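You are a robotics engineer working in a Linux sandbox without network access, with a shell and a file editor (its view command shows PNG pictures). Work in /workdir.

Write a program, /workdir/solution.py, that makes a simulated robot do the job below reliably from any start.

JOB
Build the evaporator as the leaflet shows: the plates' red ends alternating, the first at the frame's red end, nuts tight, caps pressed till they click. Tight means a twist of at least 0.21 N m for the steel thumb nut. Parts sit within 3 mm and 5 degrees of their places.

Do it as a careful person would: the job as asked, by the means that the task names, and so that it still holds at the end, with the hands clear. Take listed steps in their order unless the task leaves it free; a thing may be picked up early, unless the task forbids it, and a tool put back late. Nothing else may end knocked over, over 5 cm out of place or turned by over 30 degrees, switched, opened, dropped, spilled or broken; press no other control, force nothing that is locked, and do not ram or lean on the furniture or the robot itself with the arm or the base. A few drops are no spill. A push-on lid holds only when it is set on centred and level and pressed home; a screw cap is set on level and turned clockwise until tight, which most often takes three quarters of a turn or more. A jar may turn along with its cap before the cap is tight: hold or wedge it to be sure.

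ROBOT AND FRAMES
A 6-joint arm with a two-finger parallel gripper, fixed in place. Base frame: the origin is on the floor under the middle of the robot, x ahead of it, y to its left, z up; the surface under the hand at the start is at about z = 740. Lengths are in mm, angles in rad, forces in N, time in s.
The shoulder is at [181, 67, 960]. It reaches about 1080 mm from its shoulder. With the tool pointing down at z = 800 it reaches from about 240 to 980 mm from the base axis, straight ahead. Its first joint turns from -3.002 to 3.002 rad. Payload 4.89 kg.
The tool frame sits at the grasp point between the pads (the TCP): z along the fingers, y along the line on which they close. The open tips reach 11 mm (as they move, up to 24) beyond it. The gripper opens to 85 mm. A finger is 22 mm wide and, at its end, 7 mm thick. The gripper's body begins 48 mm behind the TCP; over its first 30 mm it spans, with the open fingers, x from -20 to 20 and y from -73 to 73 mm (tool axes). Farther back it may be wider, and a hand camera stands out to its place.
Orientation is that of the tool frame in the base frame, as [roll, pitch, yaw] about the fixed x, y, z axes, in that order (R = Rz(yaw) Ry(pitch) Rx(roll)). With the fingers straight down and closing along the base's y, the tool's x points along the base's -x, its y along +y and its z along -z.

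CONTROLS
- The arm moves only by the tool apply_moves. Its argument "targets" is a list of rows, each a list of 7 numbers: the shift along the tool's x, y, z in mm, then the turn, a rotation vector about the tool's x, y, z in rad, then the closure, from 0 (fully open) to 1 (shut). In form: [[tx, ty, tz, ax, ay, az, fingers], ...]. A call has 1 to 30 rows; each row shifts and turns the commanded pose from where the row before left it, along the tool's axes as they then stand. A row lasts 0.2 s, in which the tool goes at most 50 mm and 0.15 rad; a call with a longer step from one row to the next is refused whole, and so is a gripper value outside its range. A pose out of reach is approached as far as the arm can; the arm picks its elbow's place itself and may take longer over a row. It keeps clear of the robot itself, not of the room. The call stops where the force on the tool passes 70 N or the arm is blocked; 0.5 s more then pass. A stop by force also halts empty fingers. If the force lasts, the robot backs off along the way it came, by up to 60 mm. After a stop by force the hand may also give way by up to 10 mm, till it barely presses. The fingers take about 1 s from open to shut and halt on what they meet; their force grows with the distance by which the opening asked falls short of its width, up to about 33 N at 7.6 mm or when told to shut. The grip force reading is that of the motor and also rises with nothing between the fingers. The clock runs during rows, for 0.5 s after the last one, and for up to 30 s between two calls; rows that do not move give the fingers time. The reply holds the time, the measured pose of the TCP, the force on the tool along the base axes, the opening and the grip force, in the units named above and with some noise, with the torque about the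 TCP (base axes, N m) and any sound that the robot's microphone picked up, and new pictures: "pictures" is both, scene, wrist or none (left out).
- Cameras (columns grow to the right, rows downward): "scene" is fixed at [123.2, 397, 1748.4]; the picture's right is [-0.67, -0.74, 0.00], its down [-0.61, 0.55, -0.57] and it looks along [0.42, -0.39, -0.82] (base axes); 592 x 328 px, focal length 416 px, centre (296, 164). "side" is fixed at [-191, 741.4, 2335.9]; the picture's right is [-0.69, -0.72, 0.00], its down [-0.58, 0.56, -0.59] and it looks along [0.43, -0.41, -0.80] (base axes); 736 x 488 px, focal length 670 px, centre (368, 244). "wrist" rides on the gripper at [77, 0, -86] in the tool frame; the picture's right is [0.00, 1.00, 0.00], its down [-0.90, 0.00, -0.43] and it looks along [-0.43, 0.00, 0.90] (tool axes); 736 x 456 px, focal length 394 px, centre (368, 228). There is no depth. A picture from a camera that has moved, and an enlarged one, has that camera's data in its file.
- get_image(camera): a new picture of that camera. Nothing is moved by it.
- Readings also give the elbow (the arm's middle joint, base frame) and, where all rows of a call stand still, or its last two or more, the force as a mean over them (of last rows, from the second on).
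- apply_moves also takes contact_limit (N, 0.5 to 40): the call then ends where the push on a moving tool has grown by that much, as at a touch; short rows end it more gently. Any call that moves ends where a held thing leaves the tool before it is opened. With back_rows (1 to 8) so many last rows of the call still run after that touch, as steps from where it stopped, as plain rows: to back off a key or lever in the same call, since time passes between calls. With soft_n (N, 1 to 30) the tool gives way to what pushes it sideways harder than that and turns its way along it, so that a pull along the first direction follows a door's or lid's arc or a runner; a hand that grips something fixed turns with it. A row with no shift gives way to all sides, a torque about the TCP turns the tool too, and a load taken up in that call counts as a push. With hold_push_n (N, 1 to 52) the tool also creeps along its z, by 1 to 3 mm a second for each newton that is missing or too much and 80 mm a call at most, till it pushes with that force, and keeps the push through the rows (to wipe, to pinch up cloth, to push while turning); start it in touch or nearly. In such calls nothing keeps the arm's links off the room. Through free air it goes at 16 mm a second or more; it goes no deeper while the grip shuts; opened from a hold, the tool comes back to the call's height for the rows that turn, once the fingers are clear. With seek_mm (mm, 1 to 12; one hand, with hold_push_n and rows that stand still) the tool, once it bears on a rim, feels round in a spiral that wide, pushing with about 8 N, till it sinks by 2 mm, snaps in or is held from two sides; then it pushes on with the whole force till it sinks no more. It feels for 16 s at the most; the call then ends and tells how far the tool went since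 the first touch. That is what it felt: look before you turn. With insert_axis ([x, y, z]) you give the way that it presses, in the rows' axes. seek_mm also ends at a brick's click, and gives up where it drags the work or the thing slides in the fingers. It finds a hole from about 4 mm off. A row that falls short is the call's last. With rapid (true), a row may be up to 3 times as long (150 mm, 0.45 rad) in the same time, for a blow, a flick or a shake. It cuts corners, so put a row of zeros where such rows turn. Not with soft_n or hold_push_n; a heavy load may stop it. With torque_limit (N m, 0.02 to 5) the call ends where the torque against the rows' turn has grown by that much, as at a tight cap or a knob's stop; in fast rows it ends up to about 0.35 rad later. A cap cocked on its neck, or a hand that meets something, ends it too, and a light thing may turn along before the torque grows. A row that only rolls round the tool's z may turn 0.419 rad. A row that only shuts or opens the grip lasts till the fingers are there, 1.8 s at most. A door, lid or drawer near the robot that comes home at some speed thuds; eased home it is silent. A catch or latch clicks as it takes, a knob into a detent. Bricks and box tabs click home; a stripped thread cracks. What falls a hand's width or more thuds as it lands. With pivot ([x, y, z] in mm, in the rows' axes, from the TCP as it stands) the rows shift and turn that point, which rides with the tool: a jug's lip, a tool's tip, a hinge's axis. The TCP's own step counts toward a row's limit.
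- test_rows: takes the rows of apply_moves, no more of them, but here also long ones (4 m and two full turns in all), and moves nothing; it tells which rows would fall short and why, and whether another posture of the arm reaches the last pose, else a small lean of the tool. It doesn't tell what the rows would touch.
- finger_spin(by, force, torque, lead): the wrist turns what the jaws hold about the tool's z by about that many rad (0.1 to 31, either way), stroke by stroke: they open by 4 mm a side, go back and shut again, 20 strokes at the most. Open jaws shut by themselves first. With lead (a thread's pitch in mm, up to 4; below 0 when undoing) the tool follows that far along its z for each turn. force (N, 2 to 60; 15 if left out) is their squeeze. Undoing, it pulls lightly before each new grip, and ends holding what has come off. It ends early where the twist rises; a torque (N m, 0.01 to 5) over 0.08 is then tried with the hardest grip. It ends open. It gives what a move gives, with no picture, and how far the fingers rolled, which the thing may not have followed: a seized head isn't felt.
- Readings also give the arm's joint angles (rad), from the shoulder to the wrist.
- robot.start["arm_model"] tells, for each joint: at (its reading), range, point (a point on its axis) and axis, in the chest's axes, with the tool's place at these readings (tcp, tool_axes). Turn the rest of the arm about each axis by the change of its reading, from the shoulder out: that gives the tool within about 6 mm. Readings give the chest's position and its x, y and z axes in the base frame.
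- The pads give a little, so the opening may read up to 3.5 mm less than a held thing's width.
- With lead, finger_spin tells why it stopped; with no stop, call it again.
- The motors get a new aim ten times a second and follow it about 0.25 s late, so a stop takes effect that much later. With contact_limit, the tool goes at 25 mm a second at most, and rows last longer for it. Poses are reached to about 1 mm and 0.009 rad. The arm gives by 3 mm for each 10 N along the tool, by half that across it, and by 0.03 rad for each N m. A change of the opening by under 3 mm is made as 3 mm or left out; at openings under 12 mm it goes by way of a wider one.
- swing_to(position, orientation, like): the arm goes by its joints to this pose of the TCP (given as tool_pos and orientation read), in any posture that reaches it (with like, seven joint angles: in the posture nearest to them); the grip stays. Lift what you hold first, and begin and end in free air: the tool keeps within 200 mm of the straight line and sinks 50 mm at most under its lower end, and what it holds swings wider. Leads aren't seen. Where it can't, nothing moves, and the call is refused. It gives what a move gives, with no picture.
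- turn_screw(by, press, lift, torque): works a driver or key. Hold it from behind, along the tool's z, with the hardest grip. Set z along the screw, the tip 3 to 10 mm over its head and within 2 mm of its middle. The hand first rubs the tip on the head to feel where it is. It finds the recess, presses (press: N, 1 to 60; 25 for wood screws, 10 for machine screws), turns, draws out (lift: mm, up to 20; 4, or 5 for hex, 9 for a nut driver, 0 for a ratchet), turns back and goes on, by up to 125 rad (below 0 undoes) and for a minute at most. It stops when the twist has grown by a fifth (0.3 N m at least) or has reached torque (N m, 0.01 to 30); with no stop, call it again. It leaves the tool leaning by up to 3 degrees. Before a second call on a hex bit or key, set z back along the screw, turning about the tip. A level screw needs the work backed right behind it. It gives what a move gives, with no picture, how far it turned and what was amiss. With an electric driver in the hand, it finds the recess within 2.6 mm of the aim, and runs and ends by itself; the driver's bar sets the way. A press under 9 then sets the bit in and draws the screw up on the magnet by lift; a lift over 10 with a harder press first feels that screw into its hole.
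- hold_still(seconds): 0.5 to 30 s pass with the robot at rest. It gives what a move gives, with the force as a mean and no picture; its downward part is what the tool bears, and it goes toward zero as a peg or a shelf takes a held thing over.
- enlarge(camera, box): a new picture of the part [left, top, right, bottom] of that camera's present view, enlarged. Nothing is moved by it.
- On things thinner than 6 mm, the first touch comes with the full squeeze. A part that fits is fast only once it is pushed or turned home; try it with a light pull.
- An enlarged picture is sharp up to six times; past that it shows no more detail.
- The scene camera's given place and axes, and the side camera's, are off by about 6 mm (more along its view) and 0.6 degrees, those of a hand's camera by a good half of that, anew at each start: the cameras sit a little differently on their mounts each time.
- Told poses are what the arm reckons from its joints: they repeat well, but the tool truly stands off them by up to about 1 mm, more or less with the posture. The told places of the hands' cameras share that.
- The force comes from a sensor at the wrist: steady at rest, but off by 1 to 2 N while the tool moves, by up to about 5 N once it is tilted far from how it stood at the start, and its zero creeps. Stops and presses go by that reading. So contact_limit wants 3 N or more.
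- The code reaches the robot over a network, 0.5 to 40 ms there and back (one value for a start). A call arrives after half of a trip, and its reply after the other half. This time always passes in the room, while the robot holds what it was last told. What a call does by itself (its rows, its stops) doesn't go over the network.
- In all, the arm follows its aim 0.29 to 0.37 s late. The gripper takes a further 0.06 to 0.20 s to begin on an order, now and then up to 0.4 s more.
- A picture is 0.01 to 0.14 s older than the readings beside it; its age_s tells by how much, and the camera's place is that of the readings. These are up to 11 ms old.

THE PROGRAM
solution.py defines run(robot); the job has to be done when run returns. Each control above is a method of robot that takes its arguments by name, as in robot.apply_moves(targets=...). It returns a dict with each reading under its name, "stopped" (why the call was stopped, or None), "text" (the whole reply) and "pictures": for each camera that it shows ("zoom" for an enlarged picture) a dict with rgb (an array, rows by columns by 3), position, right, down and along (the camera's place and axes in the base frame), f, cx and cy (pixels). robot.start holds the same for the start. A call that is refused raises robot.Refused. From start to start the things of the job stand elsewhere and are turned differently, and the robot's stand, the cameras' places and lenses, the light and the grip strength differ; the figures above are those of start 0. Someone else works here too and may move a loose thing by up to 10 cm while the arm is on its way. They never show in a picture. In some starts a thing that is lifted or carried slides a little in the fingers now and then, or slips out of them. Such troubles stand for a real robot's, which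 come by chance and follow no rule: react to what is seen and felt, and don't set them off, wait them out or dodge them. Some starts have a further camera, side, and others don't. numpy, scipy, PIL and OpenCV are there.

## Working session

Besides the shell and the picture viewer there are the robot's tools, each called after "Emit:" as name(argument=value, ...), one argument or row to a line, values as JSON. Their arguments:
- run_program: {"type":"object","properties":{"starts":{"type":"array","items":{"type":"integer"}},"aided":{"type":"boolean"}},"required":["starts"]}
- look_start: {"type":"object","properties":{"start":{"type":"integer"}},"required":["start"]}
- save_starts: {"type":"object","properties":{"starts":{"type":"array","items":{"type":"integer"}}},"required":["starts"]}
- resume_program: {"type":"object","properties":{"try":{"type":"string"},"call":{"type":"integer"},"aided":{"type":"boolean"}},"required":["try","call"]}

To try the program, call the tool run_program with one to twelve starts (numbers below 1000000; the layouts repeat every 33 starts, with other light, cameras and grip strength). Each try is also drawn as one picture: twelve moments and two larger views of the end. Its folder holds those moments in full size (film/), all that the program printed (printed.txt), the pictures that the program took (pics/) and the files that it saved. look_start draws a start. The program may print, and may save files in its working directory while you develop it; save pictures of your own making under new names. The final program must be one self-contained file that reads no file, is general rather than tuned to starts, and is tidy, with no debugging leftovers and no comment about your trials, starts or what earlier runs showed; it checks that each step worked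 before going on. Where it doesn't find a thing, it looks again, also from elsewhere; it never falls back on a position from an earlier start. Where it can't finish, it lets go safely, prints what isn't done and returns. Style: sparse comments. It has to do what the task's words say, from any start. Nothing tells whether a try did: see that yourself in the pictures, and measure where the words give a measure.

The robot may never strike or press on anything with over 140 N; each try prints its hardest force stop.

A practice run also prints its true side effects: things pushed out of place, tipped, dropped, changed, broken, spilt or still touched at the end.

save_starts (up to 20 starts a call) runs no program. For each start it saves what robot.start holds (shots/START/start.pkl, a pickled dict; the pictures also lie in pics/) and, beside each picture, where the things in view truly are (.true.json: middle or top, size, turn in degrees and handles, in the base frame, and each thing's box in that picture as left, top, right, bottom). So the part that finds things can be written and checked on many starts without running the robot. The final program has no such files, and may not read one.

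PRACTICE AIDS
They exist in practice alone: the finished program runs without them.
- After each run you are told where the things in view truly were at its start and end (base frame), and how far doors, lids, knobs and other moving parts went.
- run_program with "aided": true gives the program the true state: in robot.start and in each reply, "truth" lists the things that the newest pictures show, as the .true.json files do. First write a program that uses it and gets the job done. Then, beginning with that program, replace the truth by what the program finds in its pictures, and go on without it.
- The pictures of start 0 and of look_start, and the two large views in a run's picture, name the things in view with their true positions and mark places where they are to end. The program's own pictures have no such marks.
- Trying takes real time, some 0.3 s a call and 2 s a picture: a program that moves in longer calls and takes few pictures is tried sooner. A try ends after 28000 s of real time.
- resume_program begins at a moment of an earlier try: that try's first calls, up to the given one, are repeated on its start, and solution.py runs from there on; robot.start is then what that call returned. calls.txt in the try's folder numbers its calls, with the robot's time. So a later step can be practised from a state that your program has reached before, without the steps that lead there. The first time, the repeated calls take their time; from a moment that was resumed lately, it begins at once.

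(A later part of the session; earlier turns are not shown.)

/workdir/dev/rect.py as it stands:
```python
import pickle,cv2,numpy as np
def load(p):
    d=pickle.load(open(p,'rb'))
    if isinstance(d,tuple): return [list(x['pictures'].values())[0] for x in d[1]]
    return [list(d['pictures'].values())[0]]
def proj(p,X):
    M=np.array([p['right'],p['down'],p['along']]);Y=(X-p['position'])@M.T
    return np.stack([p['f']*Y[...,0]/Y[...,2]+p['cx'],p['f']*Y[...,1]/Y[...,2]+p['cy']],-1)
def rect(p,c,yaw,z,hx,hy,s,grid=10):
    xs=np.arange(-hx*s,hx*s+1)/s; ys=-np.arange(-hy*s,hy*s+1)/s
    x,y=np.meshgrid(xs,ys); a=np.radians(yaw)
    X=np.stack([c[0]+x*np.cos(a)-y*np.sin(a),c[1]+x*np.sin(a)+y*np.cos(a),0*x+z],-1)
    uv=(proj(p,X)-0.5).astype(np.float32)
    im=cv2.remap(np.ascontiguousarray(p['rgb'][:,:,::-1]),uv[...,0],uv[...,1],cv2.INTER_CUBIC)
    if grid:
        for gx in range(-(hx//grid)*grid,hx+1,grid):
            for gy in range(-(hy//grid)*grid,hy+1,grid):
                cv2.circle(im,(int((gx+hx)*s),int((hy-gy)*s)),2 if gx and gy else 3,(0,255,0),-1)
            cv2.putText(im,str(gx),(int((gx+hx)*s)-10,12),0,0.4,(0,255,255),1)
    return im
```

View /workdir/m1.png

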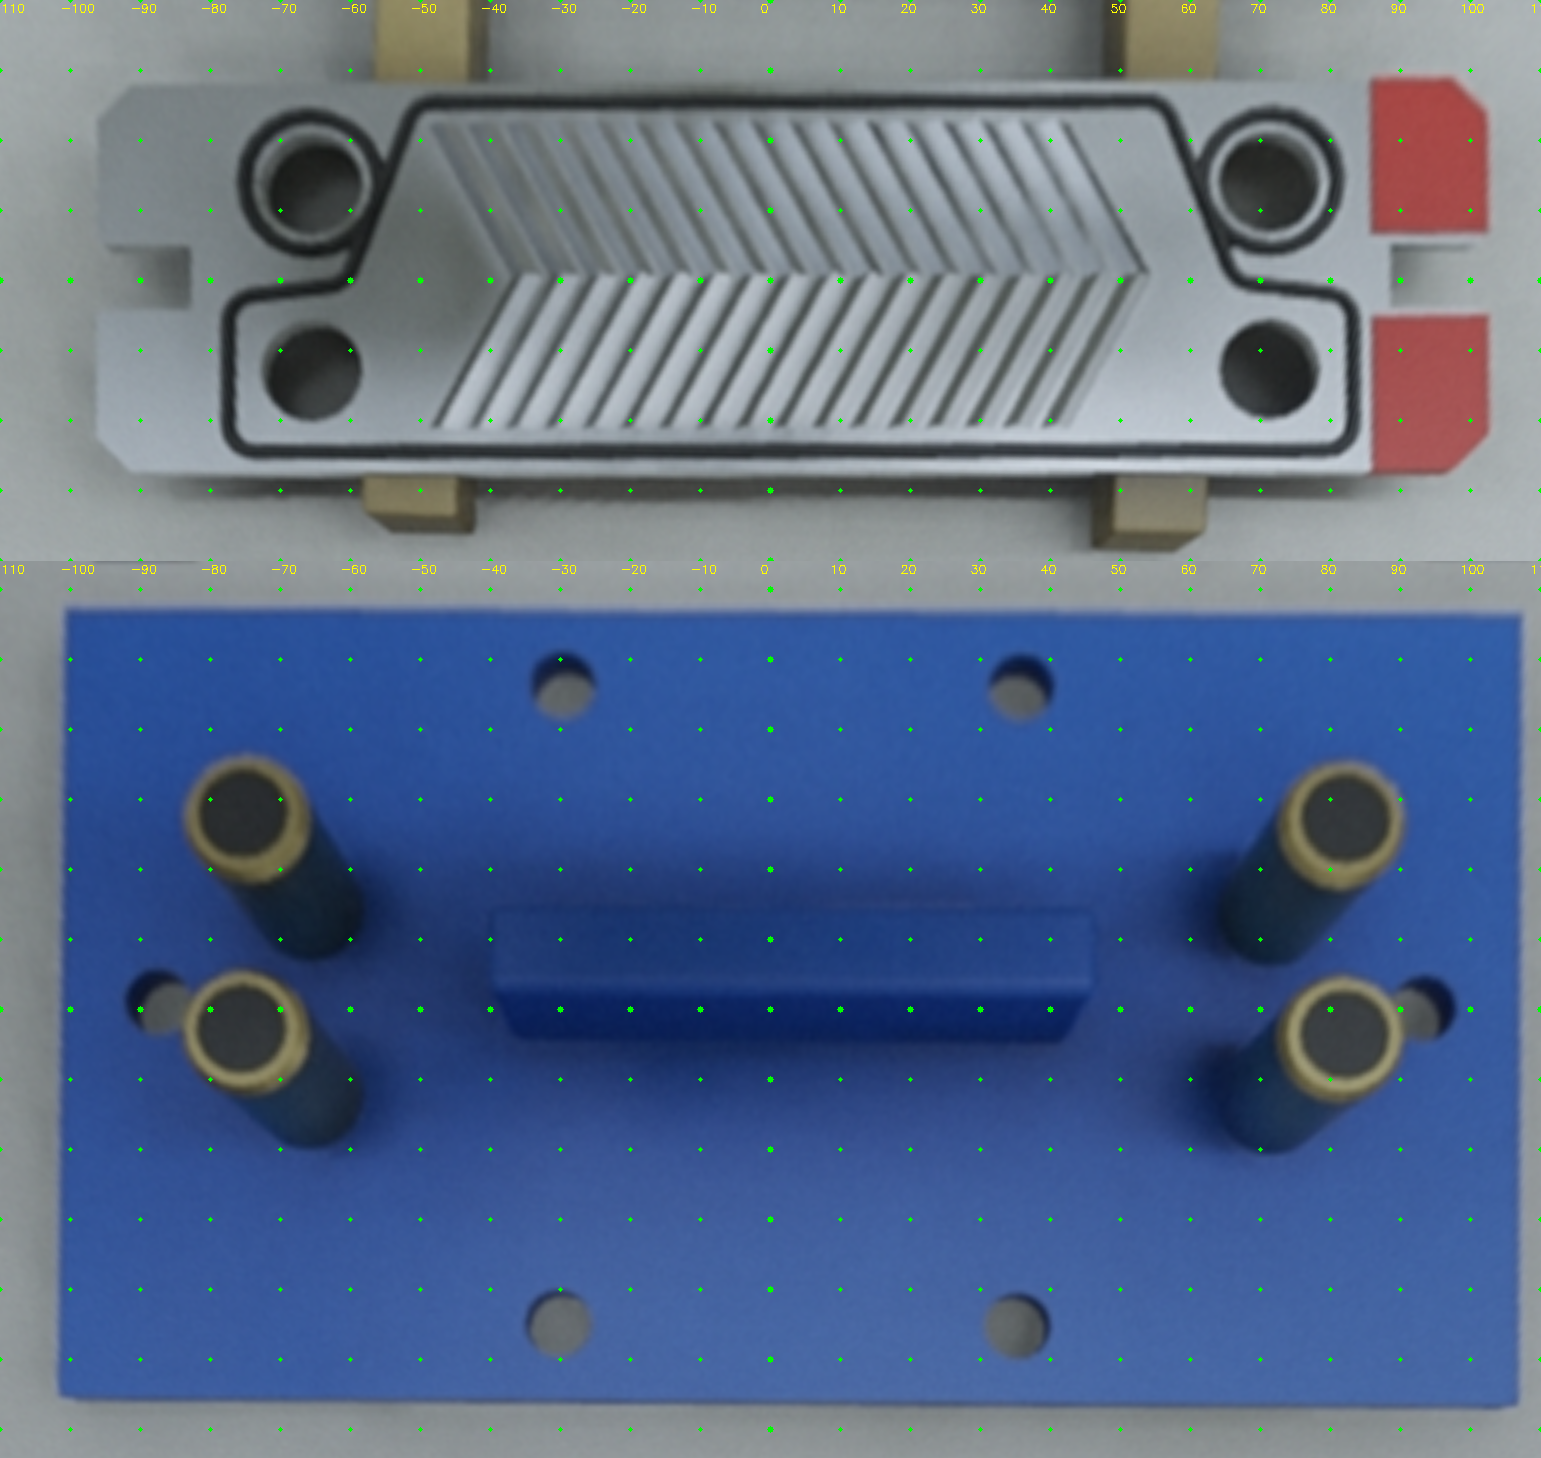

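View /workdir/m2.png

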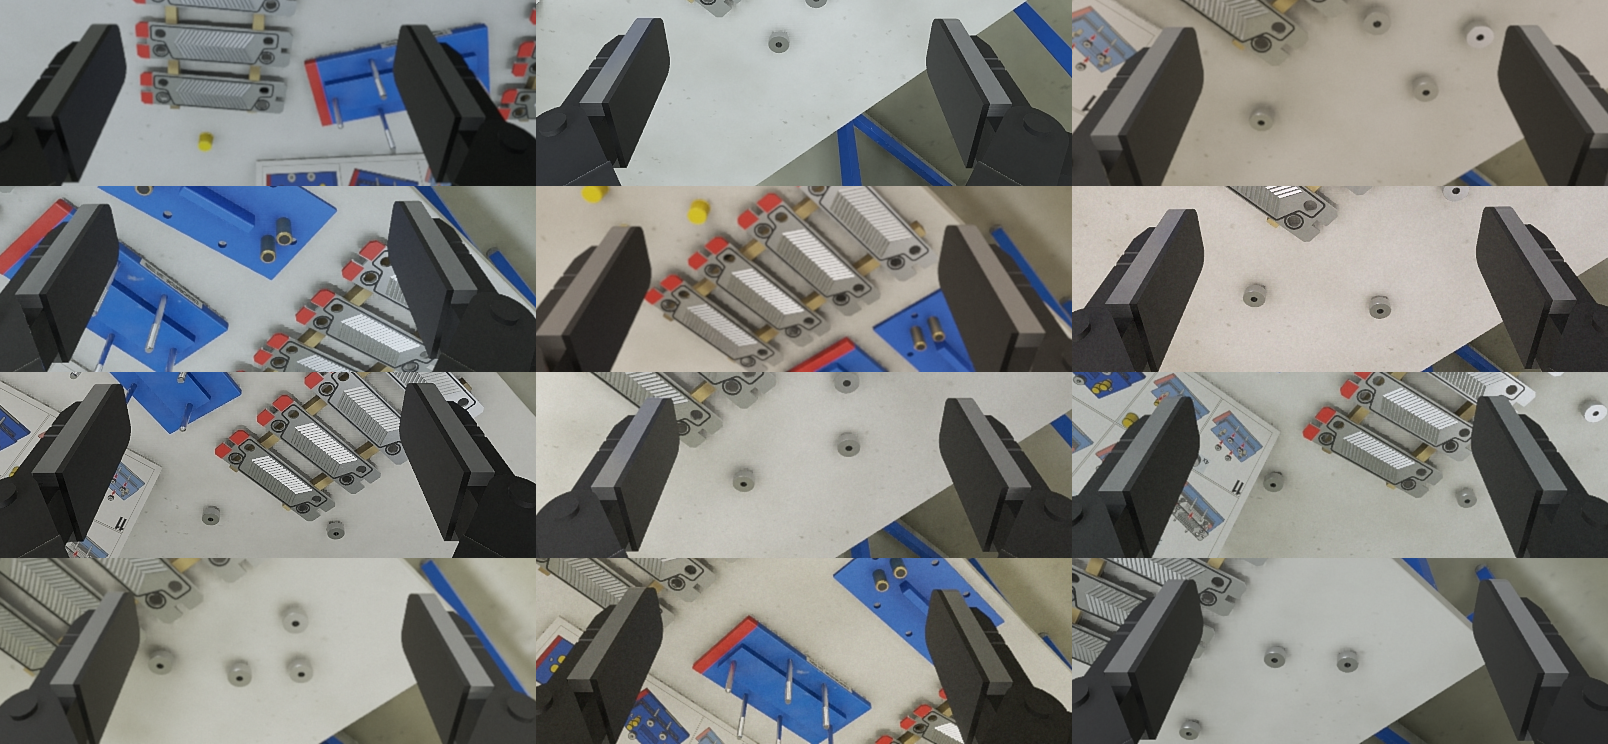

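```bash
cd /workdir && cat > dev/vis0.py <<'E'
import numpy as np, cv2
from scipy.spatial.transform import Rotation as Rot
from scipy.optimize import least_squares
from scipy.ndimage import gaussian_filter1d
BLUE,RED,YELLOW,DARK,BEAD,ANY=range(6)
UP=np.array([0,0,1.])
def unit(v): return v/np.maximum(np.linalg.norm(v,axis=-1,keepdims=True),1e-9)
def rotz(a): return Rot.from_euler('z',a).as_matrix()
def rotv(v): return Rot.from_rotvec(v).as_matrix()
class View:
    def __init__(s,pic):
        s.rgb=pic['rgb']; s.f=pic['f']; s.c=np.array([pic['cx']-.5,pic['cy']-.5])
        s.C0=np.array(pic['position'],float); s.M0=np.array([pic['right'],pic['down'],pic['along']],float)
        s.mount(np.zeros(6))
        im=s.rgb.astype(np.float32)
        lum=im.mean(2); sat=(im.max(2)-im.min(2))/(lum+1)
        g=im[(sat<0.3)&(lum>60)]
        w=np.median(g,0) if len(g)>2000 else np.full(3,150.)
        im=im/(w/w.mean()*150).astype(np.float32)
        r,g,b=im[...,0],im[...,1],im[...,2]
        lg=np.log(im.mean(2)+0.15)
        s.ch=[b-r,r-g,g-b,-lg,-lg,lg]
    def mount(s,d):
        s.C=s.C0+s.M0.T@d[:3]; s.M=rotv(d[3:])@s.M0
    def px(s,X):
        Y=(X-s.C)@s.M.T
        return s.f*Y[...,:2]/np.maximum(Y[...,2:],1)+s.c
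    def ray(s,uv):
        uv=np.asarray(uv,float)
        return np.concatenate([(uv-s.c)/s.f,np.ones(uv.shape[:-1]+(1,))],-1)@s.M
    def on_plane(s,uv,z):
        d=s.ray(uv); return s.C+d*((z-s.C[2])/d[...,2:])
def line(a,b,ch,n,drop=0,r=0):
    a,b=np.array(a,float),np.array(b,float)
    t=(np.arange(n)+.5)/n
    return np.c_[a+t[:,None]*(b-a),np.tile(unit(b-a),(n,1)),np.tile([drop,r,ch],(n,1))]
def ring(x,y,z,rad,ch,n,drop=0,r=0,hole=False):
    a=np.arange(n)*2*np.pi/n; s=-1 if hole else 1
    return np.c_[x+rad*np.cos(a),y+rad*np.sin(a),np.full(n,z),-s*np.sin(a),s*np.cos(a),np.zeros(n),np.tile([drop,r,ch],(n,1))]
def outline(model,R,t,C):
    P=model[:,:3]@R.T+t; T=model[:,3:6]@R.T
    wall=np.einsum('ij,ij->i',np.cross(T,R[:,2]),C-P)>0
    P=P-np.outer(wall*model[:,6],R[:,2])
    m=unit(np.cross(T,C-P))
    return P+m*model[:,7:8],m,T
THR=np.array([.12,.12,.12,.12,.15,.06])
def search(v,model,R,t,W):
    P,m,T=outline(model,R,t,v.C)
    pix=np.median(np.linalg.norm(P-v.C,axis=1))/v.f
    ds=pix/2; sig=max(pix*.9,W/8); pad=3*max(sig,1)
    k=int((W+pad)/ds); s=np.arange(-k,k+1)*ds
    uv=v.px(P[:,None]+m[:,None]*s[None,:,None]).astype(np.float32)
    h,w=v.rgb.shape[:2]
    ok=((uv>1)&(uv<[w-2,h-2])).all((1,2))
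    resp=np.zeros(uv.shape[:2])
    for c in np.unique(model[:,8]).astype(int):
        i=model[:,8]==c
        pr=cv2.remap(v.ch[c],uv[i,:,0],uv[i,:,1],cv2.INTER_LINEAR,borderMode=cv2.BORDER_REPLICATE).astype(float)
        if c==BEAD:
            sg=max(sig,.9)/ds
            resp[i]=-gaussian_filter1d(pr,sg,axis=1,order=2,mode='nearest')*sg**2*2
        else:
            d=-gaussian_filter1d(pr,sig/ds,axis=1,order=1,mode='nearest')*sig/ds*2.5
            resp[i]=np.abs(d) if c==ANY else d
    j=np.argmax(np.where(np.abs(s)<=W,resp*(1-.3*(s/W)**2),-9),1); a=np.arange(len(j))
    for _ in range(3):
        j=np.clip(j+(resp[a,j+1]>resp[a,j])*1-(resp[a,j-1]>resp[a,j]),2,len(s)-3)
    y0,y1,y2=resp[a,j-1],resp[a,j],resp[a,j+1]
    off=s[j]+ds*np.clip(.5*(y0-y2)/np.minimum(y0-2*y1+y2,-1e-9),-1,1)
    good=ok&(y1>THR[model[:,8].astype(int)])&(np.abs(off)<W)
    return v.px(P+m*off[:,None]),good,ok,off,pix
def resid(v,model,R,t,q):
    P,m,T=outline(model,R,t,v.C)
    d=unit(v.ray(q)); n=unit(np.cross(d,T))
    return np.einsum('ij,ij->i',v.C-P,n)
E
cat > dev/fit1.py <<'E'
from vis0 import *
from rect import load
import sys
D=dict(fL=120,fW=60,fz=12,fr=1.5,fb=2.0,redx=108,sx=33,sy=46,sz=81,sr=3.2,px=91,pz=77,pr=1.5,
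 qL=105,qW=57,qz=6,hx=33,hy=46,hpx=91,hr=4.75,ox=69,oy=13.5,oz=32,orr=5.5)
def frame(D):
    g=type('o',(),D); r=g.fr; L,W,z=g.fL-r,g.fW-r,g.fz-r; dr=z-g.fb-r
    M=[line((-L+4,-W,z),(g.redx-4,-W,z),BLUE,50,dr,r),line((g.redx-4,W,z),(-L+4,W,z),BLUE,50,dr,r),line((-L,W-4,z),(-L,-W+4,z),BLUE,30,dr,r),
       line((L,-W+4,z),(L,W-4,z),RED,30,dr,r),line((g.redx,-W+4,g.fz),(g.redx,W-4,g.fz),BLUE,30)]
    for a in(-1,1):
        for b in(-1,1): M.append(ring(a*g.sx,b*g.sy,g.sz,g.sr,ANY,16))
    return np.vstack(M)
def press(D):
    g=type('o',(),D); L,W,z=g.qL,g.qW,g.qz
    M=[line((-L+3,-W,z),(L-3,-W,z),BLUE,50,z),line((L-3,W,z),(-L+3,W,z),BLUE,50,z),line((-L,W-3,z),(-L,-W+3,z),BLUE,30,z),line((L,-W+3,z),(L,W-3,z),BLUE,30,z)]
    for a in(-1,1):
        M.append(ring(a*g.hpx,0,z,g.hr,BLUE,12,z,hole=True))
        for b in(-1,1):
            M.append(ring(a*g.hx,b*g.hy,z,g.hr,BLUE,12,z,hole=True))
            M.append(ring(a*g.ox,b*g.oy,g.oz,g.orr,DARK,20))
    return np.vstack(M)
P='../runs/004_start0/'
obs=[]
for i in range(5): obs+=[(0,View(p)) for p in load(P+f'frame{i}.pkl')]
for i in range(4): obs+=[(1,View(p)) for p in load(P+f'press{i}.pkl')]
for p in load(P+'obl0.pkl')[1:3]: obs+=[(1,View(p))]
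for p in load(P+'obl0.pkl')[3:]: obs+=[(0,View(p))]
mods=[frame,press]
poses=np.array([[672,-93,740,np.radians(-75)],[475,-86,740,np.radians(-86)]],float)
cal=np.zeros(6)
def draw(v,mod,R,t,q,good):
    im=cv2.resize(np.ascontiguousarray(v.rgb[:,:,::-1]),None,fx=2,fy=2,interpolation=cv2.INTER_CUBIC)
    Pp,m,T=outline(mod,R,t,v.C)
    for p,qq,g in zip(v.px(Pp),q,good):
        cv2.circle(im,(int((p[0]+.5)*2),int((p[1]+.5)*2)),1,(0,255,0),-1)
        if g: cv2.circle(im,(int((qq[0]+.5)*2),int((qq[1]+.5)*2)),1,(0,0,255),-1)
    return im
for it,W in enumerate([8,5,3,2,1.5,1.2,1,1,.8]):
    free=[] if it<3 else [k for k in D if k not in('fr','px','pz','pr')]
    data=[]
    for k,v in obs:
        v.mount(cal); mod=mods[k](D)
        q,good,ok,off,pix=search(v,mod,rotz(poses[k,3]),poses[k,:3],W)
        if it<3: good&=np.isin(mod[:,8],[BLUE,RED])
        data.append((q,good))
    def un(x):
        p=poses.copy(); p[:,[0,1,3]]=x[6:12].reshape(2,3); d=dict(D); d.update(zip(free,x[12:])); return x[:6],p,d
    def f(x):
        c,p,d=un(x); mm=[m(d) for m in mods]; out=[]
        for (k,v),(q,g) in zip(obs,data):
            v.mount(c); out.append(resid(v,mm[k][g],rotz(p[k,3]),p[k,:3],q[g]))
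        return np.concatenate(out)
    x0=np.r_[cal,poses[:,[0,1,3]].ravel(),[D[k] for k in free]]
    r=least_squares(f,x0,loss='cauchy',f_scale=W/5,x_scale='jac')
    cal,poses,D=un(r.x)
    print(W,len(r.fun),np.median(np.abs(r.fun)).round(3),cal[:3].round(2),np.degrees(cal[3:]).round(3),poses[:,:2].round(2).ravel(),np.degrees(poses[:,3]).round(2))
print({k:round(float(v),2) for k,v in D.items()})
ims=[]
for (k,v),(q,g) in zip(obs,data):
    v.mount(cal); ims.append(draw(v,mods[k](D),rotz(poses[k,3]),poses[k,:3],q,g))
cv2.imwrite('../m1.png',np.vstack([ims[1],ims[3]])); cv2.imwrite('../m2.png',np.vstack([ims[13],ims[-1]]))
np.save('cal0.npy',cal)
E
cd dev && time python3 fit1.py
```

```text
8 3053 0.372 [ 1.43  0.06 -2.36] [-0.165 -0.42   0.419] [672.2  -92.53 475.3  -86.05] [-74.74 -85.8 ]
5 3161 0.278 [ 1.74  0.62 -2.08] [-0.232 -0.35   0.356] [672.4  -92.78 475.26 -86.06] [-74.83 -85.84]
3 3096 0.236 [ 2.23  0.63 -1.98] [-0.224 -0.242  0.334] [672.53 -93.13 475.26 -86.07] [-74.88 -85.9 ]
2 4326 0.131 [ 1.82 -1.2  -2.72] [ 0.261 -0.327  0.288] [672.32 -93.13 475.27 -86.  ] [-74.9  -85.91]
1.5 4287 0.124 [ 1.83 -1.38 -2.79] [ 0.314 -0.322  0.276] [672.31 -93.13 475.27 -86.  ] [-74.91 -85.92]
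1.2 4250 0.119 [ 1.84 -1.39 -2.8 ] [ 0.321 -0.321  0.278] [672.31 -93.11 475.26 -85.99] [-74.91 -85.92]
1 4207 0.115 [ 1.81 -1.35 -2.86] [ 0.313 -0.328  0.286] [672.31 -93.1  475.26 -86.  ] [-74.9  -85.91]
1 4207 0.114 [ 1.8  -1.33 -2.87] [ 0.31  -0.33   0.289] [672.31 -93.1  475.26 -86.  ] [-74.9 -85.9]
0.8 4158 0.111 [ 1.79 -1.33 -2.87] [ 0.311 -0.333  0.29 ] [672.31 -93.09 475.26 -86.  ] [-74.9 -85.9]
{'fL': 119.92, 'fW': 59.59, 'fz': 15.06, 'fr': 1.5, 'fb': 4.51, 'redx': 106.78, 'sx': 33.19, 'sy': 46.05, 'sz': 81.27, 'sr': 3.17, 'px': 91.0, 'pz': 77.0, 'pr': 1.5, 'qL': 105.1, 'qW': 56.94, 'qz': 6.52, 'hx': 33.13, 'hy': 46.15, 'hpx': 91.37, 'hr': 4.83, 'ox': 69.27, 'oy': 13.56, 'oz': 32.62, 'orr': 5.54}
real	0m10.915s
user	0m15.451s
sys	0m0.517s
```

View /workdir/m1.png

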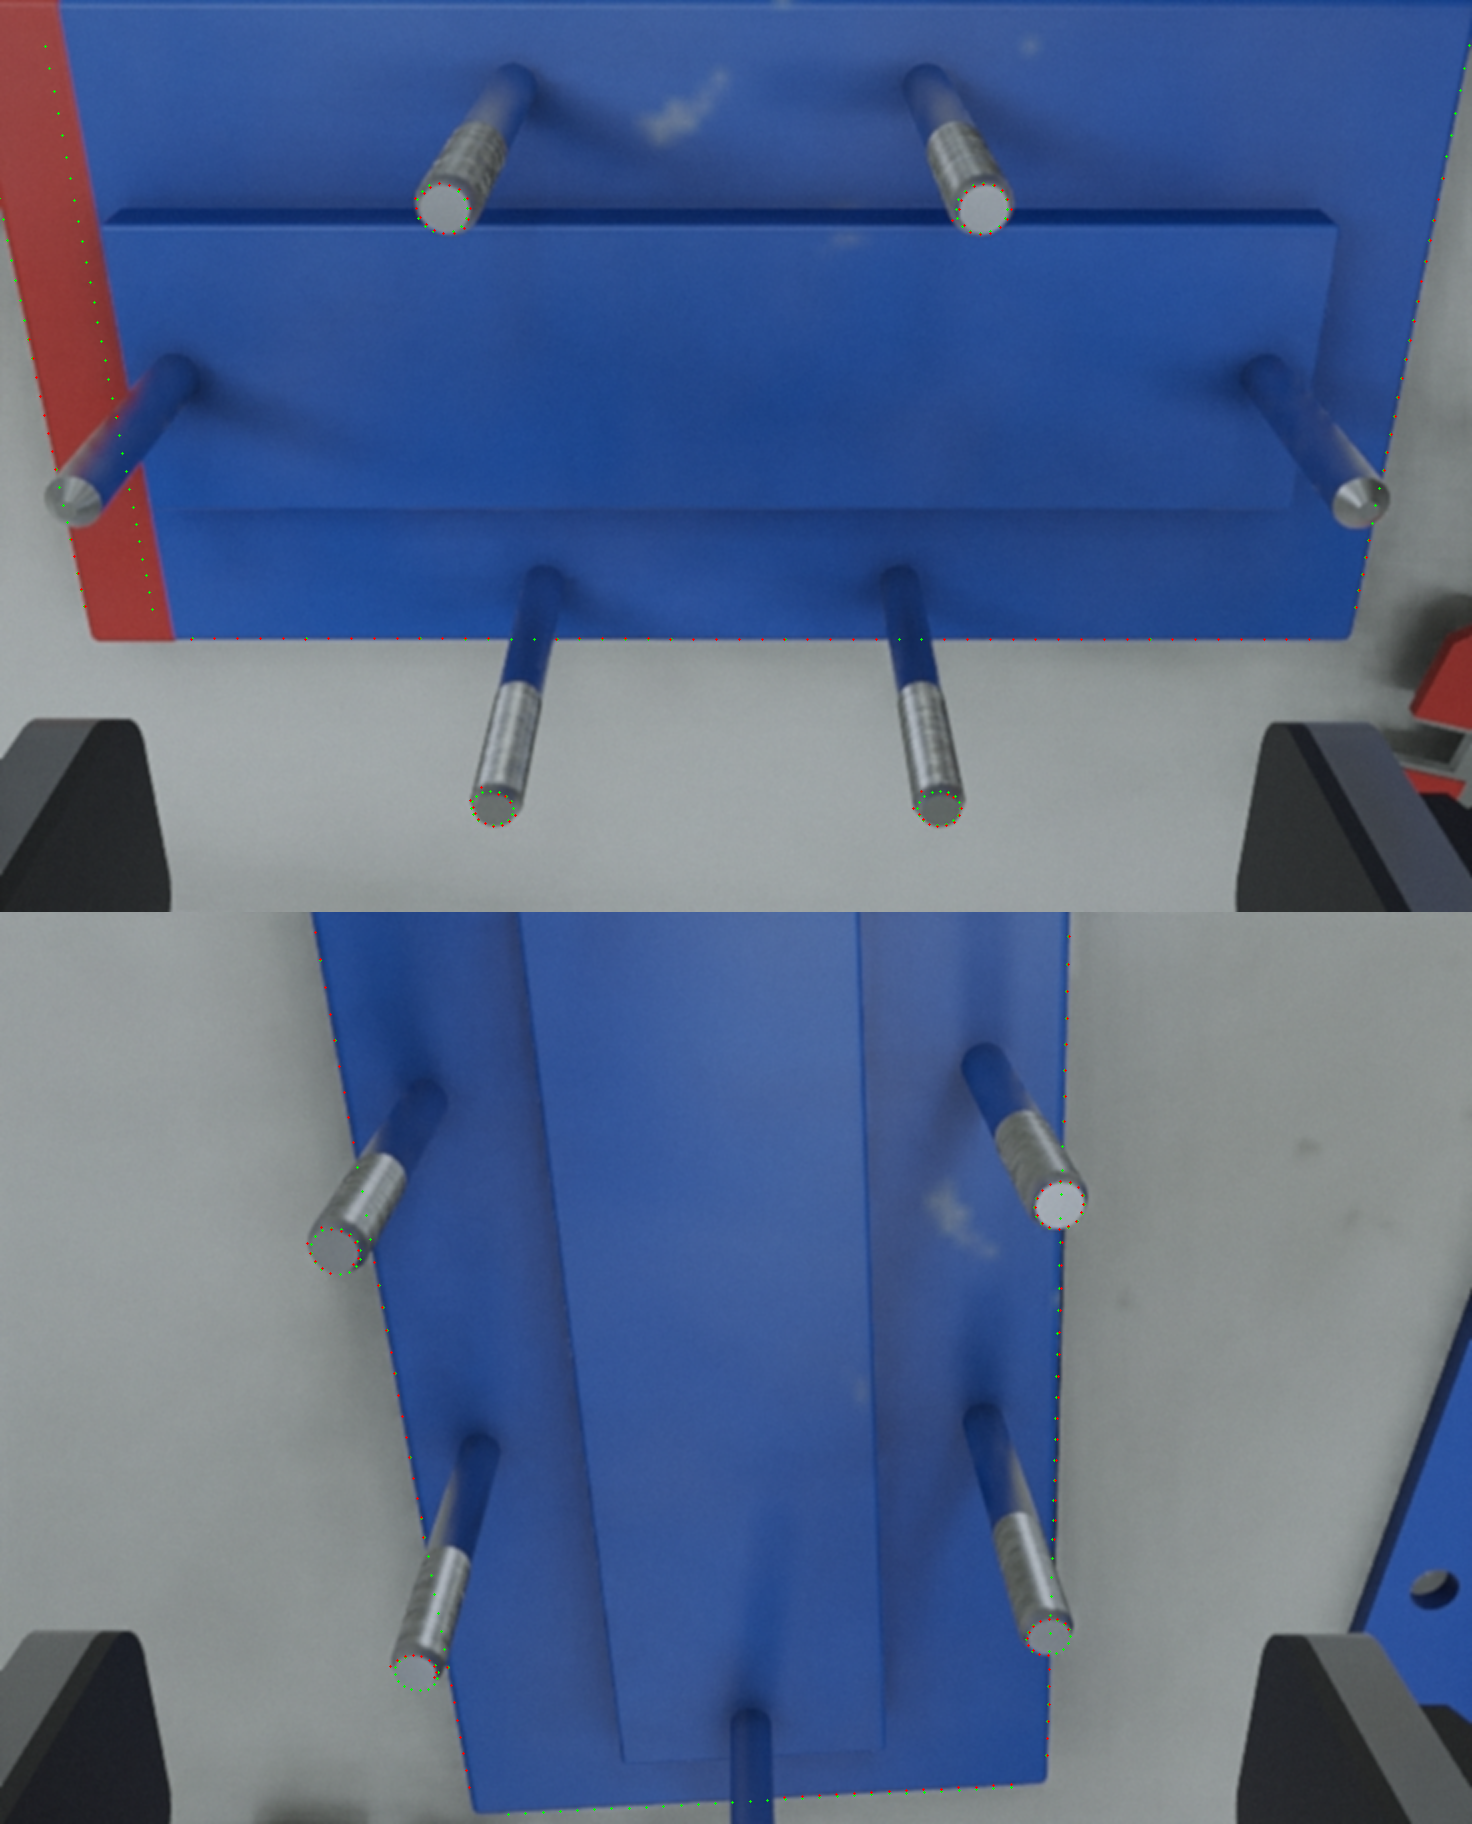

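View /workdir/m2.png

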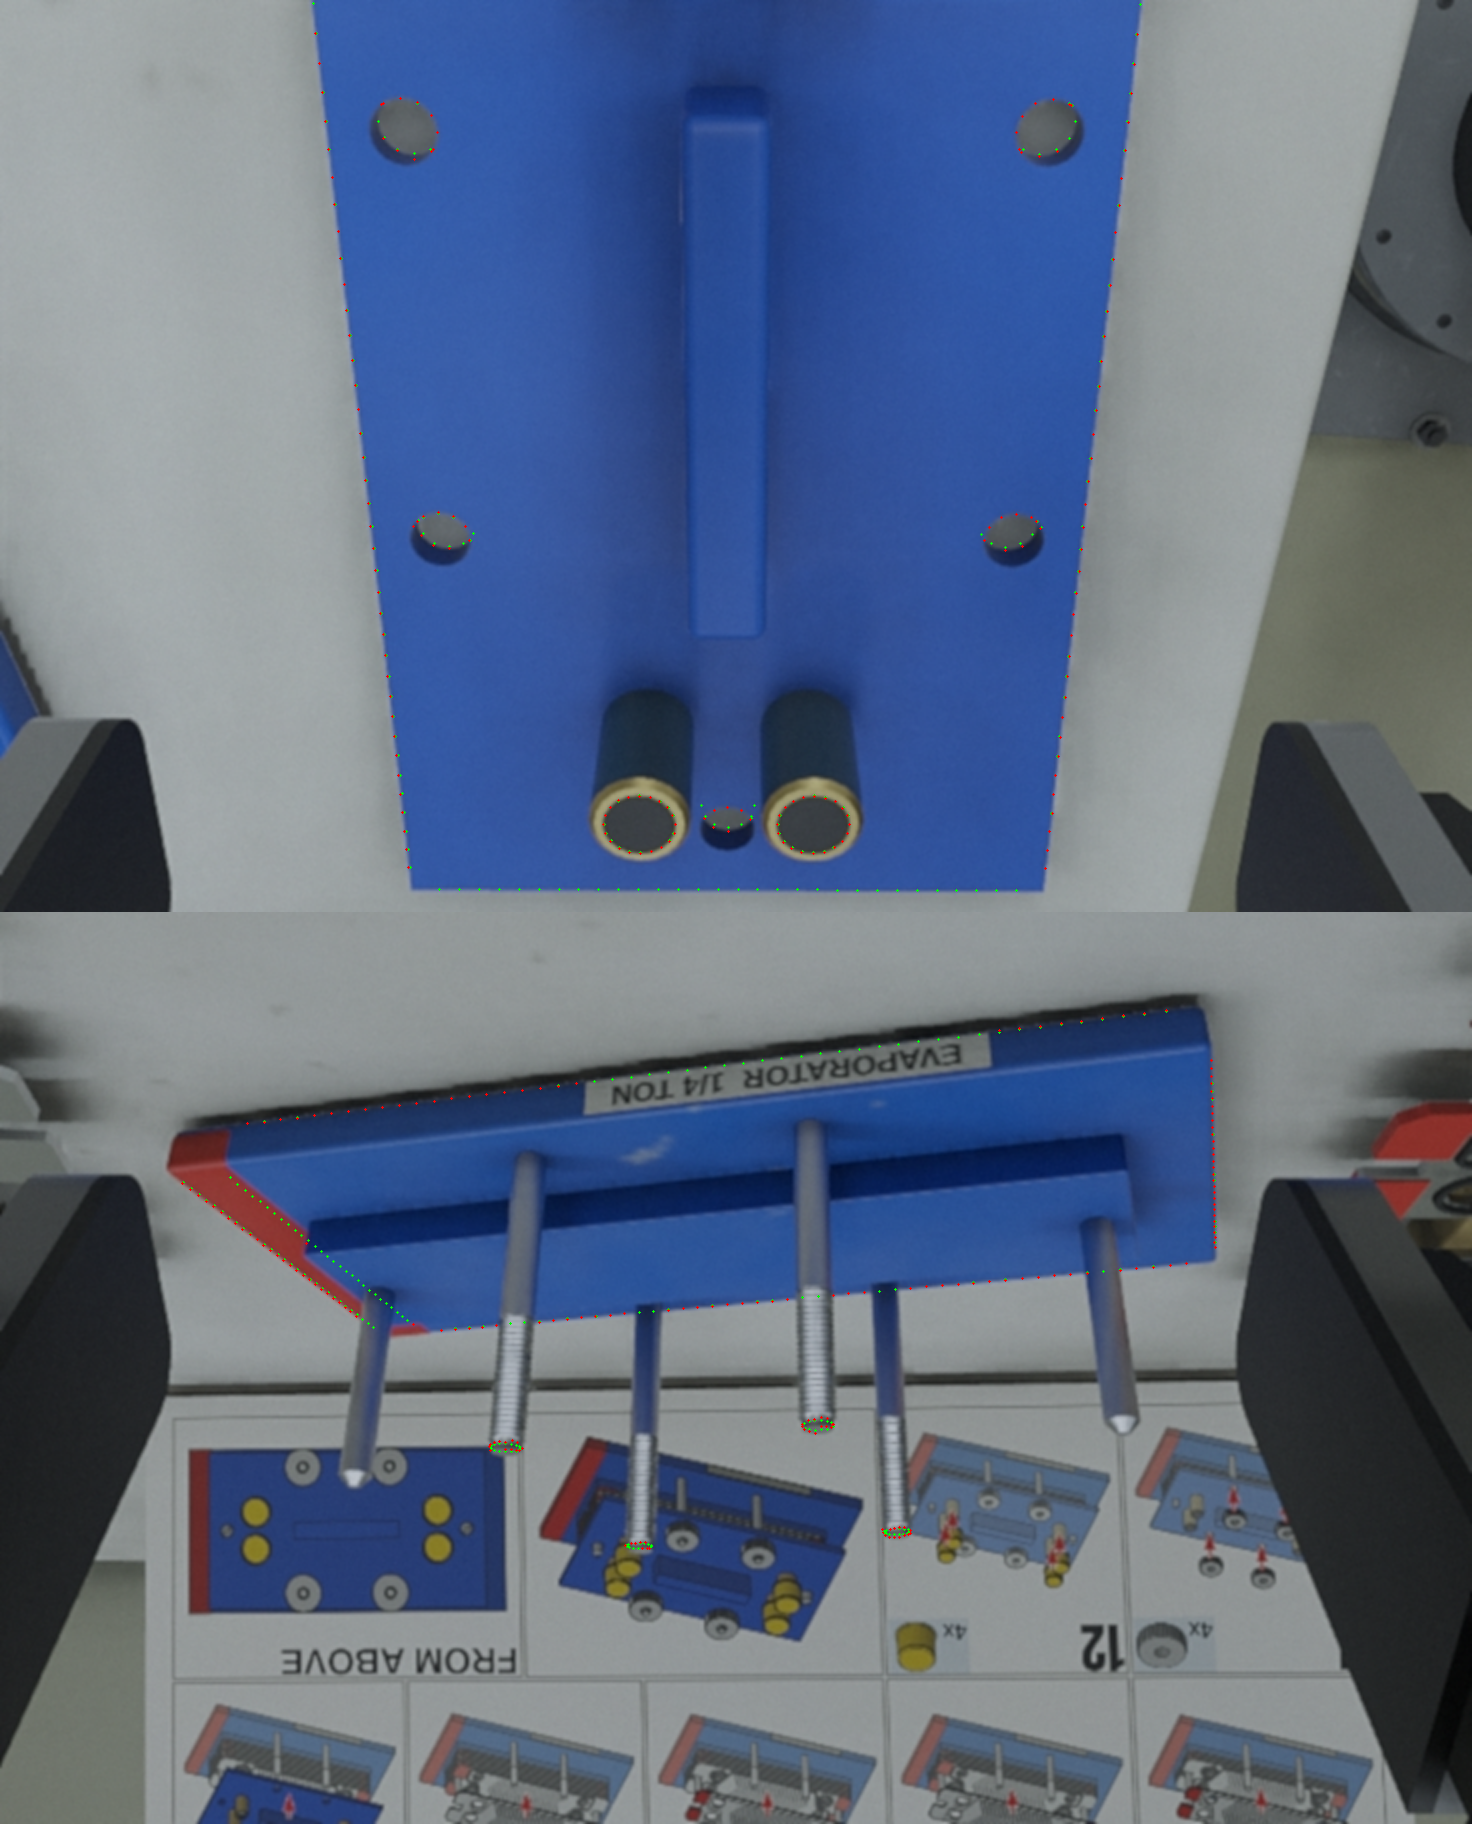

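```bash
cd /workdir/dev && python3 - <<'E'
s=open('fit1.py').read()
s=s.replace("redx=108","redx=104").replace("fz=12","fz=14").replace("fb=2.0","fb=4")
s=s.replace("not in('fr','px','pz','pr')","not in('fr','px','pz','pr','sx','sy','hx','hy','hpx','ox','oy')")
s=s.replace("orr=5.5)","orr=5.5,z0=0,z1=0,k1=0,fs=0)")
s=s.replace("out.append(resid(v,mm[k][g],rotz(p[k,3]),p[k,:3],q[g]))","qq=(q[g]-v.c)/v.f; qq=qq*(1+d['fs']+d['k1']*(qq**2).sum(1,keepdims=True))*v.f+v.c; out.append(resid(v,mm[k][g],rotz(p[k,3]),p[k,:3]+[0,0,d['z%d'%k]],qq))")
s=s.replace("round(float(v),2)","round(float(v),4)").replace("print(W,len","print(r.cost,W,len")
s=s.replace("rotz(poses[k,3]),poses[k,:3],W)","rotz(poses[k,3]),poses[k,:3]+[0,0,D['z%d'%k]],W)")
open('fit2.py','w').write(s.replace("'ox','oy')","'ox','oy','oz','sz')"))
open('fit3.py','w').write(s.replace("'ox','oy')","'ox','oy','oz','sz','k1','fs')"))
E
python3 fit2.py | tail -2; python3 fit3.py | tail -2
```

```text
35.48507765588565 0.8 4307 0.111 [ 1.86 -0.91 -2.17] [ 0.225 -0.314  0.247] [672.39 -93.13 475.24 -85.99] [-74.94 -85.95]
{'fL': 119.715, 'fW': 59.514, 'fz': 14.4026, 'fr': 1.5, 'fb': 3.8289, 'redx': 103.7468, 'sx': 33.0, 'sy': 46.0, 'sz': 81.0, 'sr': 3.1125, 'px': 91.0, 'pz': 77.0, 'pr': 1.5, 'qL': 104.7363, 'qW': 56.8048, 'qz': 5.8108, 'hx': 33.0, 'hy': 46.0, 'hpx': 91.0, 'hr': 4.7799, 'ox': 69.0, 'oy': 13.5, 'oz': 32.0, 'orr': 5.5158, 'z0': 0.3351, 'z1': 0.8422, 'k1': -0.0062, 'fs': 0.001}
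35.678689629619306 0.8 4302 0.112 [ 1.82 -1.   -2.26] [ 0.258 -0.325  0.261] [672.39 -93.12 475.23 -86.  ] [-74.92 -85.93]
{'fL': 119.746, 'fW': 59.48, 'fz': 14.5054, 'fr': 1.5, 'fb': 3.8913, 'redx': 103.767, 'sx': 33.0, 'sy': 46.0, 'sz': 81.0, 'sr': 3.1153, 'px': 91.0, 'pz': 77.0, 'pr': 1.5, 'qL': 104.7652, 'qW': 56.8031, 'qz': 5.8515, 'hx': 33.0, 'hy': 46.0, 'hpx': 91.0, 'hr': 4.7823, 'ox': 69.0, 'oy': 13.5, 'oz': 32.0, 'orr': 5.5197, 'z0': 0.385, 'z1': 0.8857, 'k1': 0.0, 'fs': 0.0}
```

```bash
cd /workdir/dev && cat > fit4.py <<'E'
from vis0 import *
from rect import load
cal=np.load('cal0.npy')
D=dict(gx=81,gy=25,gy2=25,ax=54.5,bx=63,cy1=-1.3,cy2=-2.8,rr=9.3,rx=69,ry=13.5,gz=3,rz=3.5,r0=83,r1=100,ry0=5.5,ry1=28,hr=7,hz=2.5,rb=0)
def plate(D):
    g=type('o',(),D); z=g.gz
    M=[line((-76,-g.gy,z),(76,-g.gy,z),BEAD,50),line((50,g.gy2,z),(-50,g.gy2,z),BEAD,34)]
    for a in(-1,1):
        M+=[line((a*g.gx,-21,z),(a*g.gx,-7,z),BEAD,8),line((a*g.ax,22,z),(a*g.bx,2,z),BEAD,8),line((a*67,g.cy1,z),(a*77,g.cy2,z),BEAD,5),ring(a*g.rx,g.ry,z,g.rr,BEAD,24),ring(a*69,-13.5,g.hz,g.hr,DARK,16)]
    z=g.rz; d=z-g.rb
    M+=[line((g.r0,26,z),(g.r0,7.5,z),RED,8),line((g.r0,-7.5,z),(g.r0,-26,z),RED,8),line((g.r1,7.5,z),(g.r1,21,z),RED,6,d),line((g.r1,-21,z),(g.r1,-7.5,z),RED,6,d),
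        line((93,g.ry1,z),(85,g.ry1,z),RED,4,d),line((85,-g.ry1,z),(93,-g.ry1,z),RED,4,d),line((85,g.ry0,z),(98,g.ry0,z),RED,5),line((98,-g.ry0,z),(85,-g.ry0,z),RED,5)]
    return np.vstack(M)
vs=[View(p) for p in load('../runs/003_start0/plate.pkl')+load('../runs/003_start0/plate_z0.pkl')+load('../runs/004_start0/plate2.pkl')+load('../runs/003_start0/nut.pkl')+load('../runs/003_start0/press.pkl')+load('../runs/004_start0/obl0.pkl')[:1]]
for v in vs: v.mount(cal)
pose=np.array([465,155,754.5,np.radians(-89)])
for it,W in enumerate([4,3,2,1.5,1.2,1,1]):
    free=[] if it<2 else [k for k in D if k not in('rb',)]
    data=[search(v,plate(D),rotz(pose[3]),pose[:3],W)[:2] for v in vs]
    def un(x):
        p=pose.copy(); p[[0,1,3]]=x[:3]; d=dict(D); d.update(zip(free,x[3:])); return p,d
    def f(x):
        p,d=un(x); m=plate(d)
        return np.concatenate([resid(v,m[g],rotz(p[3]),p[:3],q[g]) for v,(q,g) in zip(vs,data)])
    r=least_squares(f,np.r_[pose[[0,1,3]],[D[k] for k in free]],loss='cauchy',f_scale=W/5,x_scale='jac')
    pose,D=un(r.x); print(W,len(r.fun),np.median(np.abs(r.fun)),pose,np.degrees(pose[3]))
print({k:round(float(v),2) for k,v in D.items()})
def draw(v,mod,R,t,q,good):
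    im=cv2.resize(np.ascontiguousarray(v.rgb[:,:,::-1]),None,fx=2,fy=2,interpolation=cv2.INTER_CUBIC)
    Pp,m,T=outline(mod,R,t,v.C)
    for p,qq,g in zip(v.px(Pp),q,good):
        cv2.circle(im,(int((p[0]+.5)*2),int((p[1]+.5)*2)),1,(0,255,0),-1)
        if g: cv2.circle(im,(int((qq[0]+.5)*2),int((qq[1]+.5)*2)),1,(0,0,255),-1)
    return im
ims=[draw(v,plate(D),rotz(pose[3]),pose[:3],q,g) for v,(q,g) in zip(vs,data)]
cv2.imwrite('../m1.png',np.vstack([ims[0][200:600],ims[2]]))
# points
def tri(L):
    A=np.zeros((3,3));b=np.zeros(3)
    for v,uv in L:
        d=unit(v.ray(uv));Q=np.eye(3)-np.outer(d,d);A+=Q;b+=Q@v.C
    return np.linalg.solve(A,b)
def V(p,i):
    v=View(load(p)[i]); v.mount(cal); return v
a=V('../runs/004_start0/frame0.pkl',1); o=V('../runs/004_start0/obl0.pkl',3)
Rf=rotz(np.radians(-74.92)); tf=np.array([672.39,-93.12,740.38])
h=lambda x,y:(x/2-.5,y/2-.5)
for n,p,q in [('pin+',h(72,503),h(354,1484-912)),('pin-',h(1361,503),h(1123,1430-912)),('ped+',h(104,224),h(305,1253-912)),('ped-',h(1337,226),h(1130,1170-912))]:
    print(n,(Rf.T@(tri([(a,p),(o,q)])-tf)).round(1))
l1=V('../runs/004_start0/leaf.pkl',0); l2=V('../runs/003_start0/leaf2.pkl',0)
fl=lambda x,y:(735-x,455-y)
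print('leaf foot',l1.on_plane(fl(157,1292-912),740),l1.on_plane(fl(554,1273-912),740))
l3=V('../runs/003_start0/leaf.pkl',0)
print('leaf "2"',tri([(l2,fl(975-736,24)),(l1,fl(242,1041-912))]),'leaf "5"',tri([(l2,fl(1208-736,24)),(l1,fl(467,1037-912))]),'11',tri([(l2,fl(900-736,198)),(l1,fl(169,1211-912))]))
E
python3 fit4.py
```

```text
4 1099 0.21608387366143011 [465.18032739 154.94539586 754.5         -1.54457211] -88.49746299531755
3 1102 0.21866738683458958 [465.18056124 154.94244121 754.5         -1.54458591] -88.4982535932844
2 1121 0.0894000028428863 [465.21428877 155.04462157 754.5         -1.54513158] -88.52951839696796
1.5 1121 0.08506167565625589 [465.21330747 155.05472223 754.5         -1.54523886] -88.53566476539919
1.2 1116 0.08139526592288426 [465.21379082 155.05962704 754.5         -1.54532383] -88.54053327094897
1 1114 0.07972084932257795 [465.21719906 155.06378739 754.5         -1.54539571] -88.54465175221833
1 1113 0.07877125223321002 [465.21854829 155.06364123 754.5         -1.5453992 ] -88.54485206706791
{'gx': 80.86, 'gy': 25.22, 'gy2': 25.07, 'ax': 55.11, 'bx': 62.85, 'cy1': -1.41, 'cy2': -2.6, 'rr': 9.77, 'rx': 68.87, 'ry': 13.43, 'gz': 3.07, 'rz': 3.71, 'r0': 83.47, 'r1': 99.89, 'ry0': 6.02, 'ry1': 28.05, 'hr': 7.04, 'hz': 2.85, 'rb': 0.0}
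pin+ [89.9 -1.3 73.4]
pin- [-90.7  -0.8  72.8]
ped+ [ 98.9 -25.8  23.6]
ped- [-100.   -25.3   23.6]
leaf foot [824.49868702 130.58869651 740.        ] [ 852.3354289  -300.80404523  740.        ]
leaf "2" [954.87724143  41.00802164 970.8798261 ] leaf "5" [ 975.07641251 -199.86548438  970.76120357] 11 [860.58190483 113.13291502 820.19696754]
```

View /workdir/m1.png

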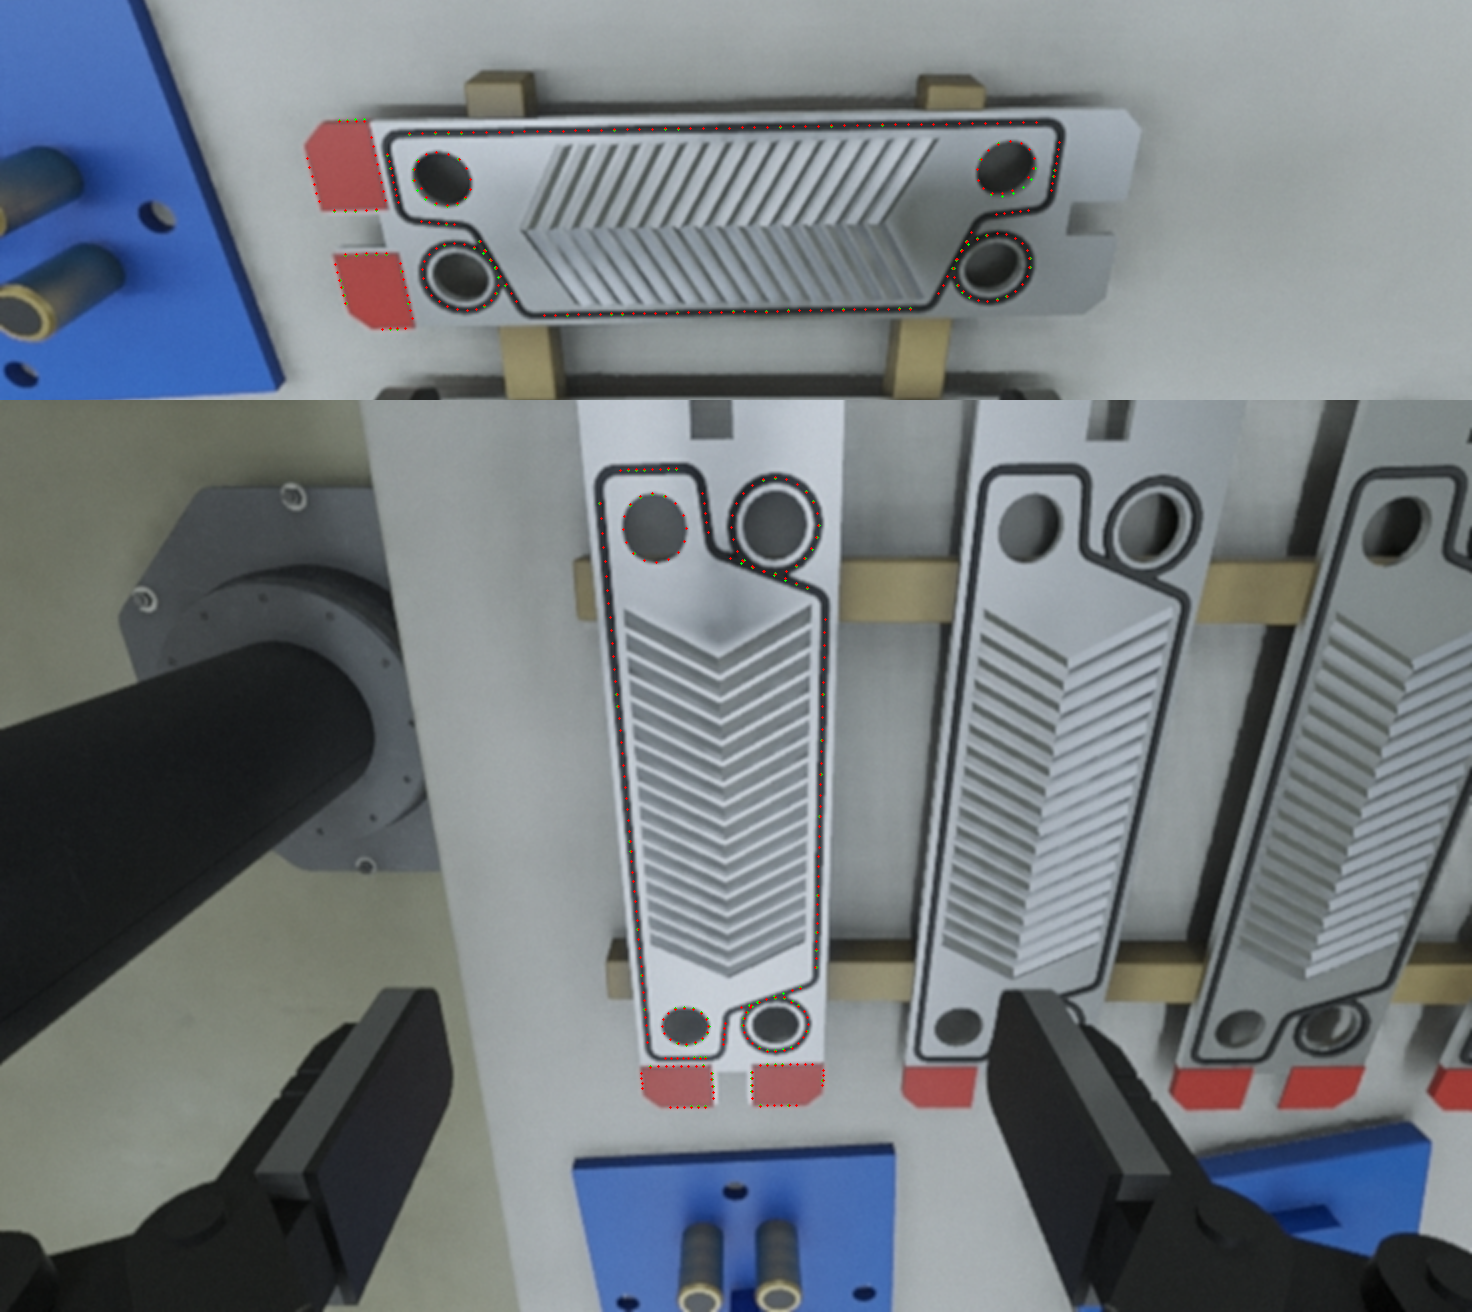

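```bash
cd /workdir && cat > dev/tops.py <<'E'
from rect import *
import json,glob
ims=[]
for s in range(33):
    d=pickle.load(open(f'../shots/{s}/start.pkl','rb'))
    th=json.load(open(f'../shots/{s}/pics/000_side.true.json'))['things']
    fr=[t for t in th if t['name']=='evaporator frame'][0]['centre']
    yaw=-90 if s==0 else -135
    im=rect(d['pictures']['side'],fr[:2],yaw,745,650,350,0.4,0)
    cv2.putText(im,str(s),(5,20),0,0.7,(0,0,255),2)
    ims.append(im)
ims+=[ims[0]*0]*3
for k in range(2):
    cv2.imwrite(f'../m{k+1}.png',np.vstack([np.hstack(ims[i:i+3]) for i in range(18*k,18*k+18,3)]))
E
cd dev && python3 tops.py
```

```text
(no output)
```

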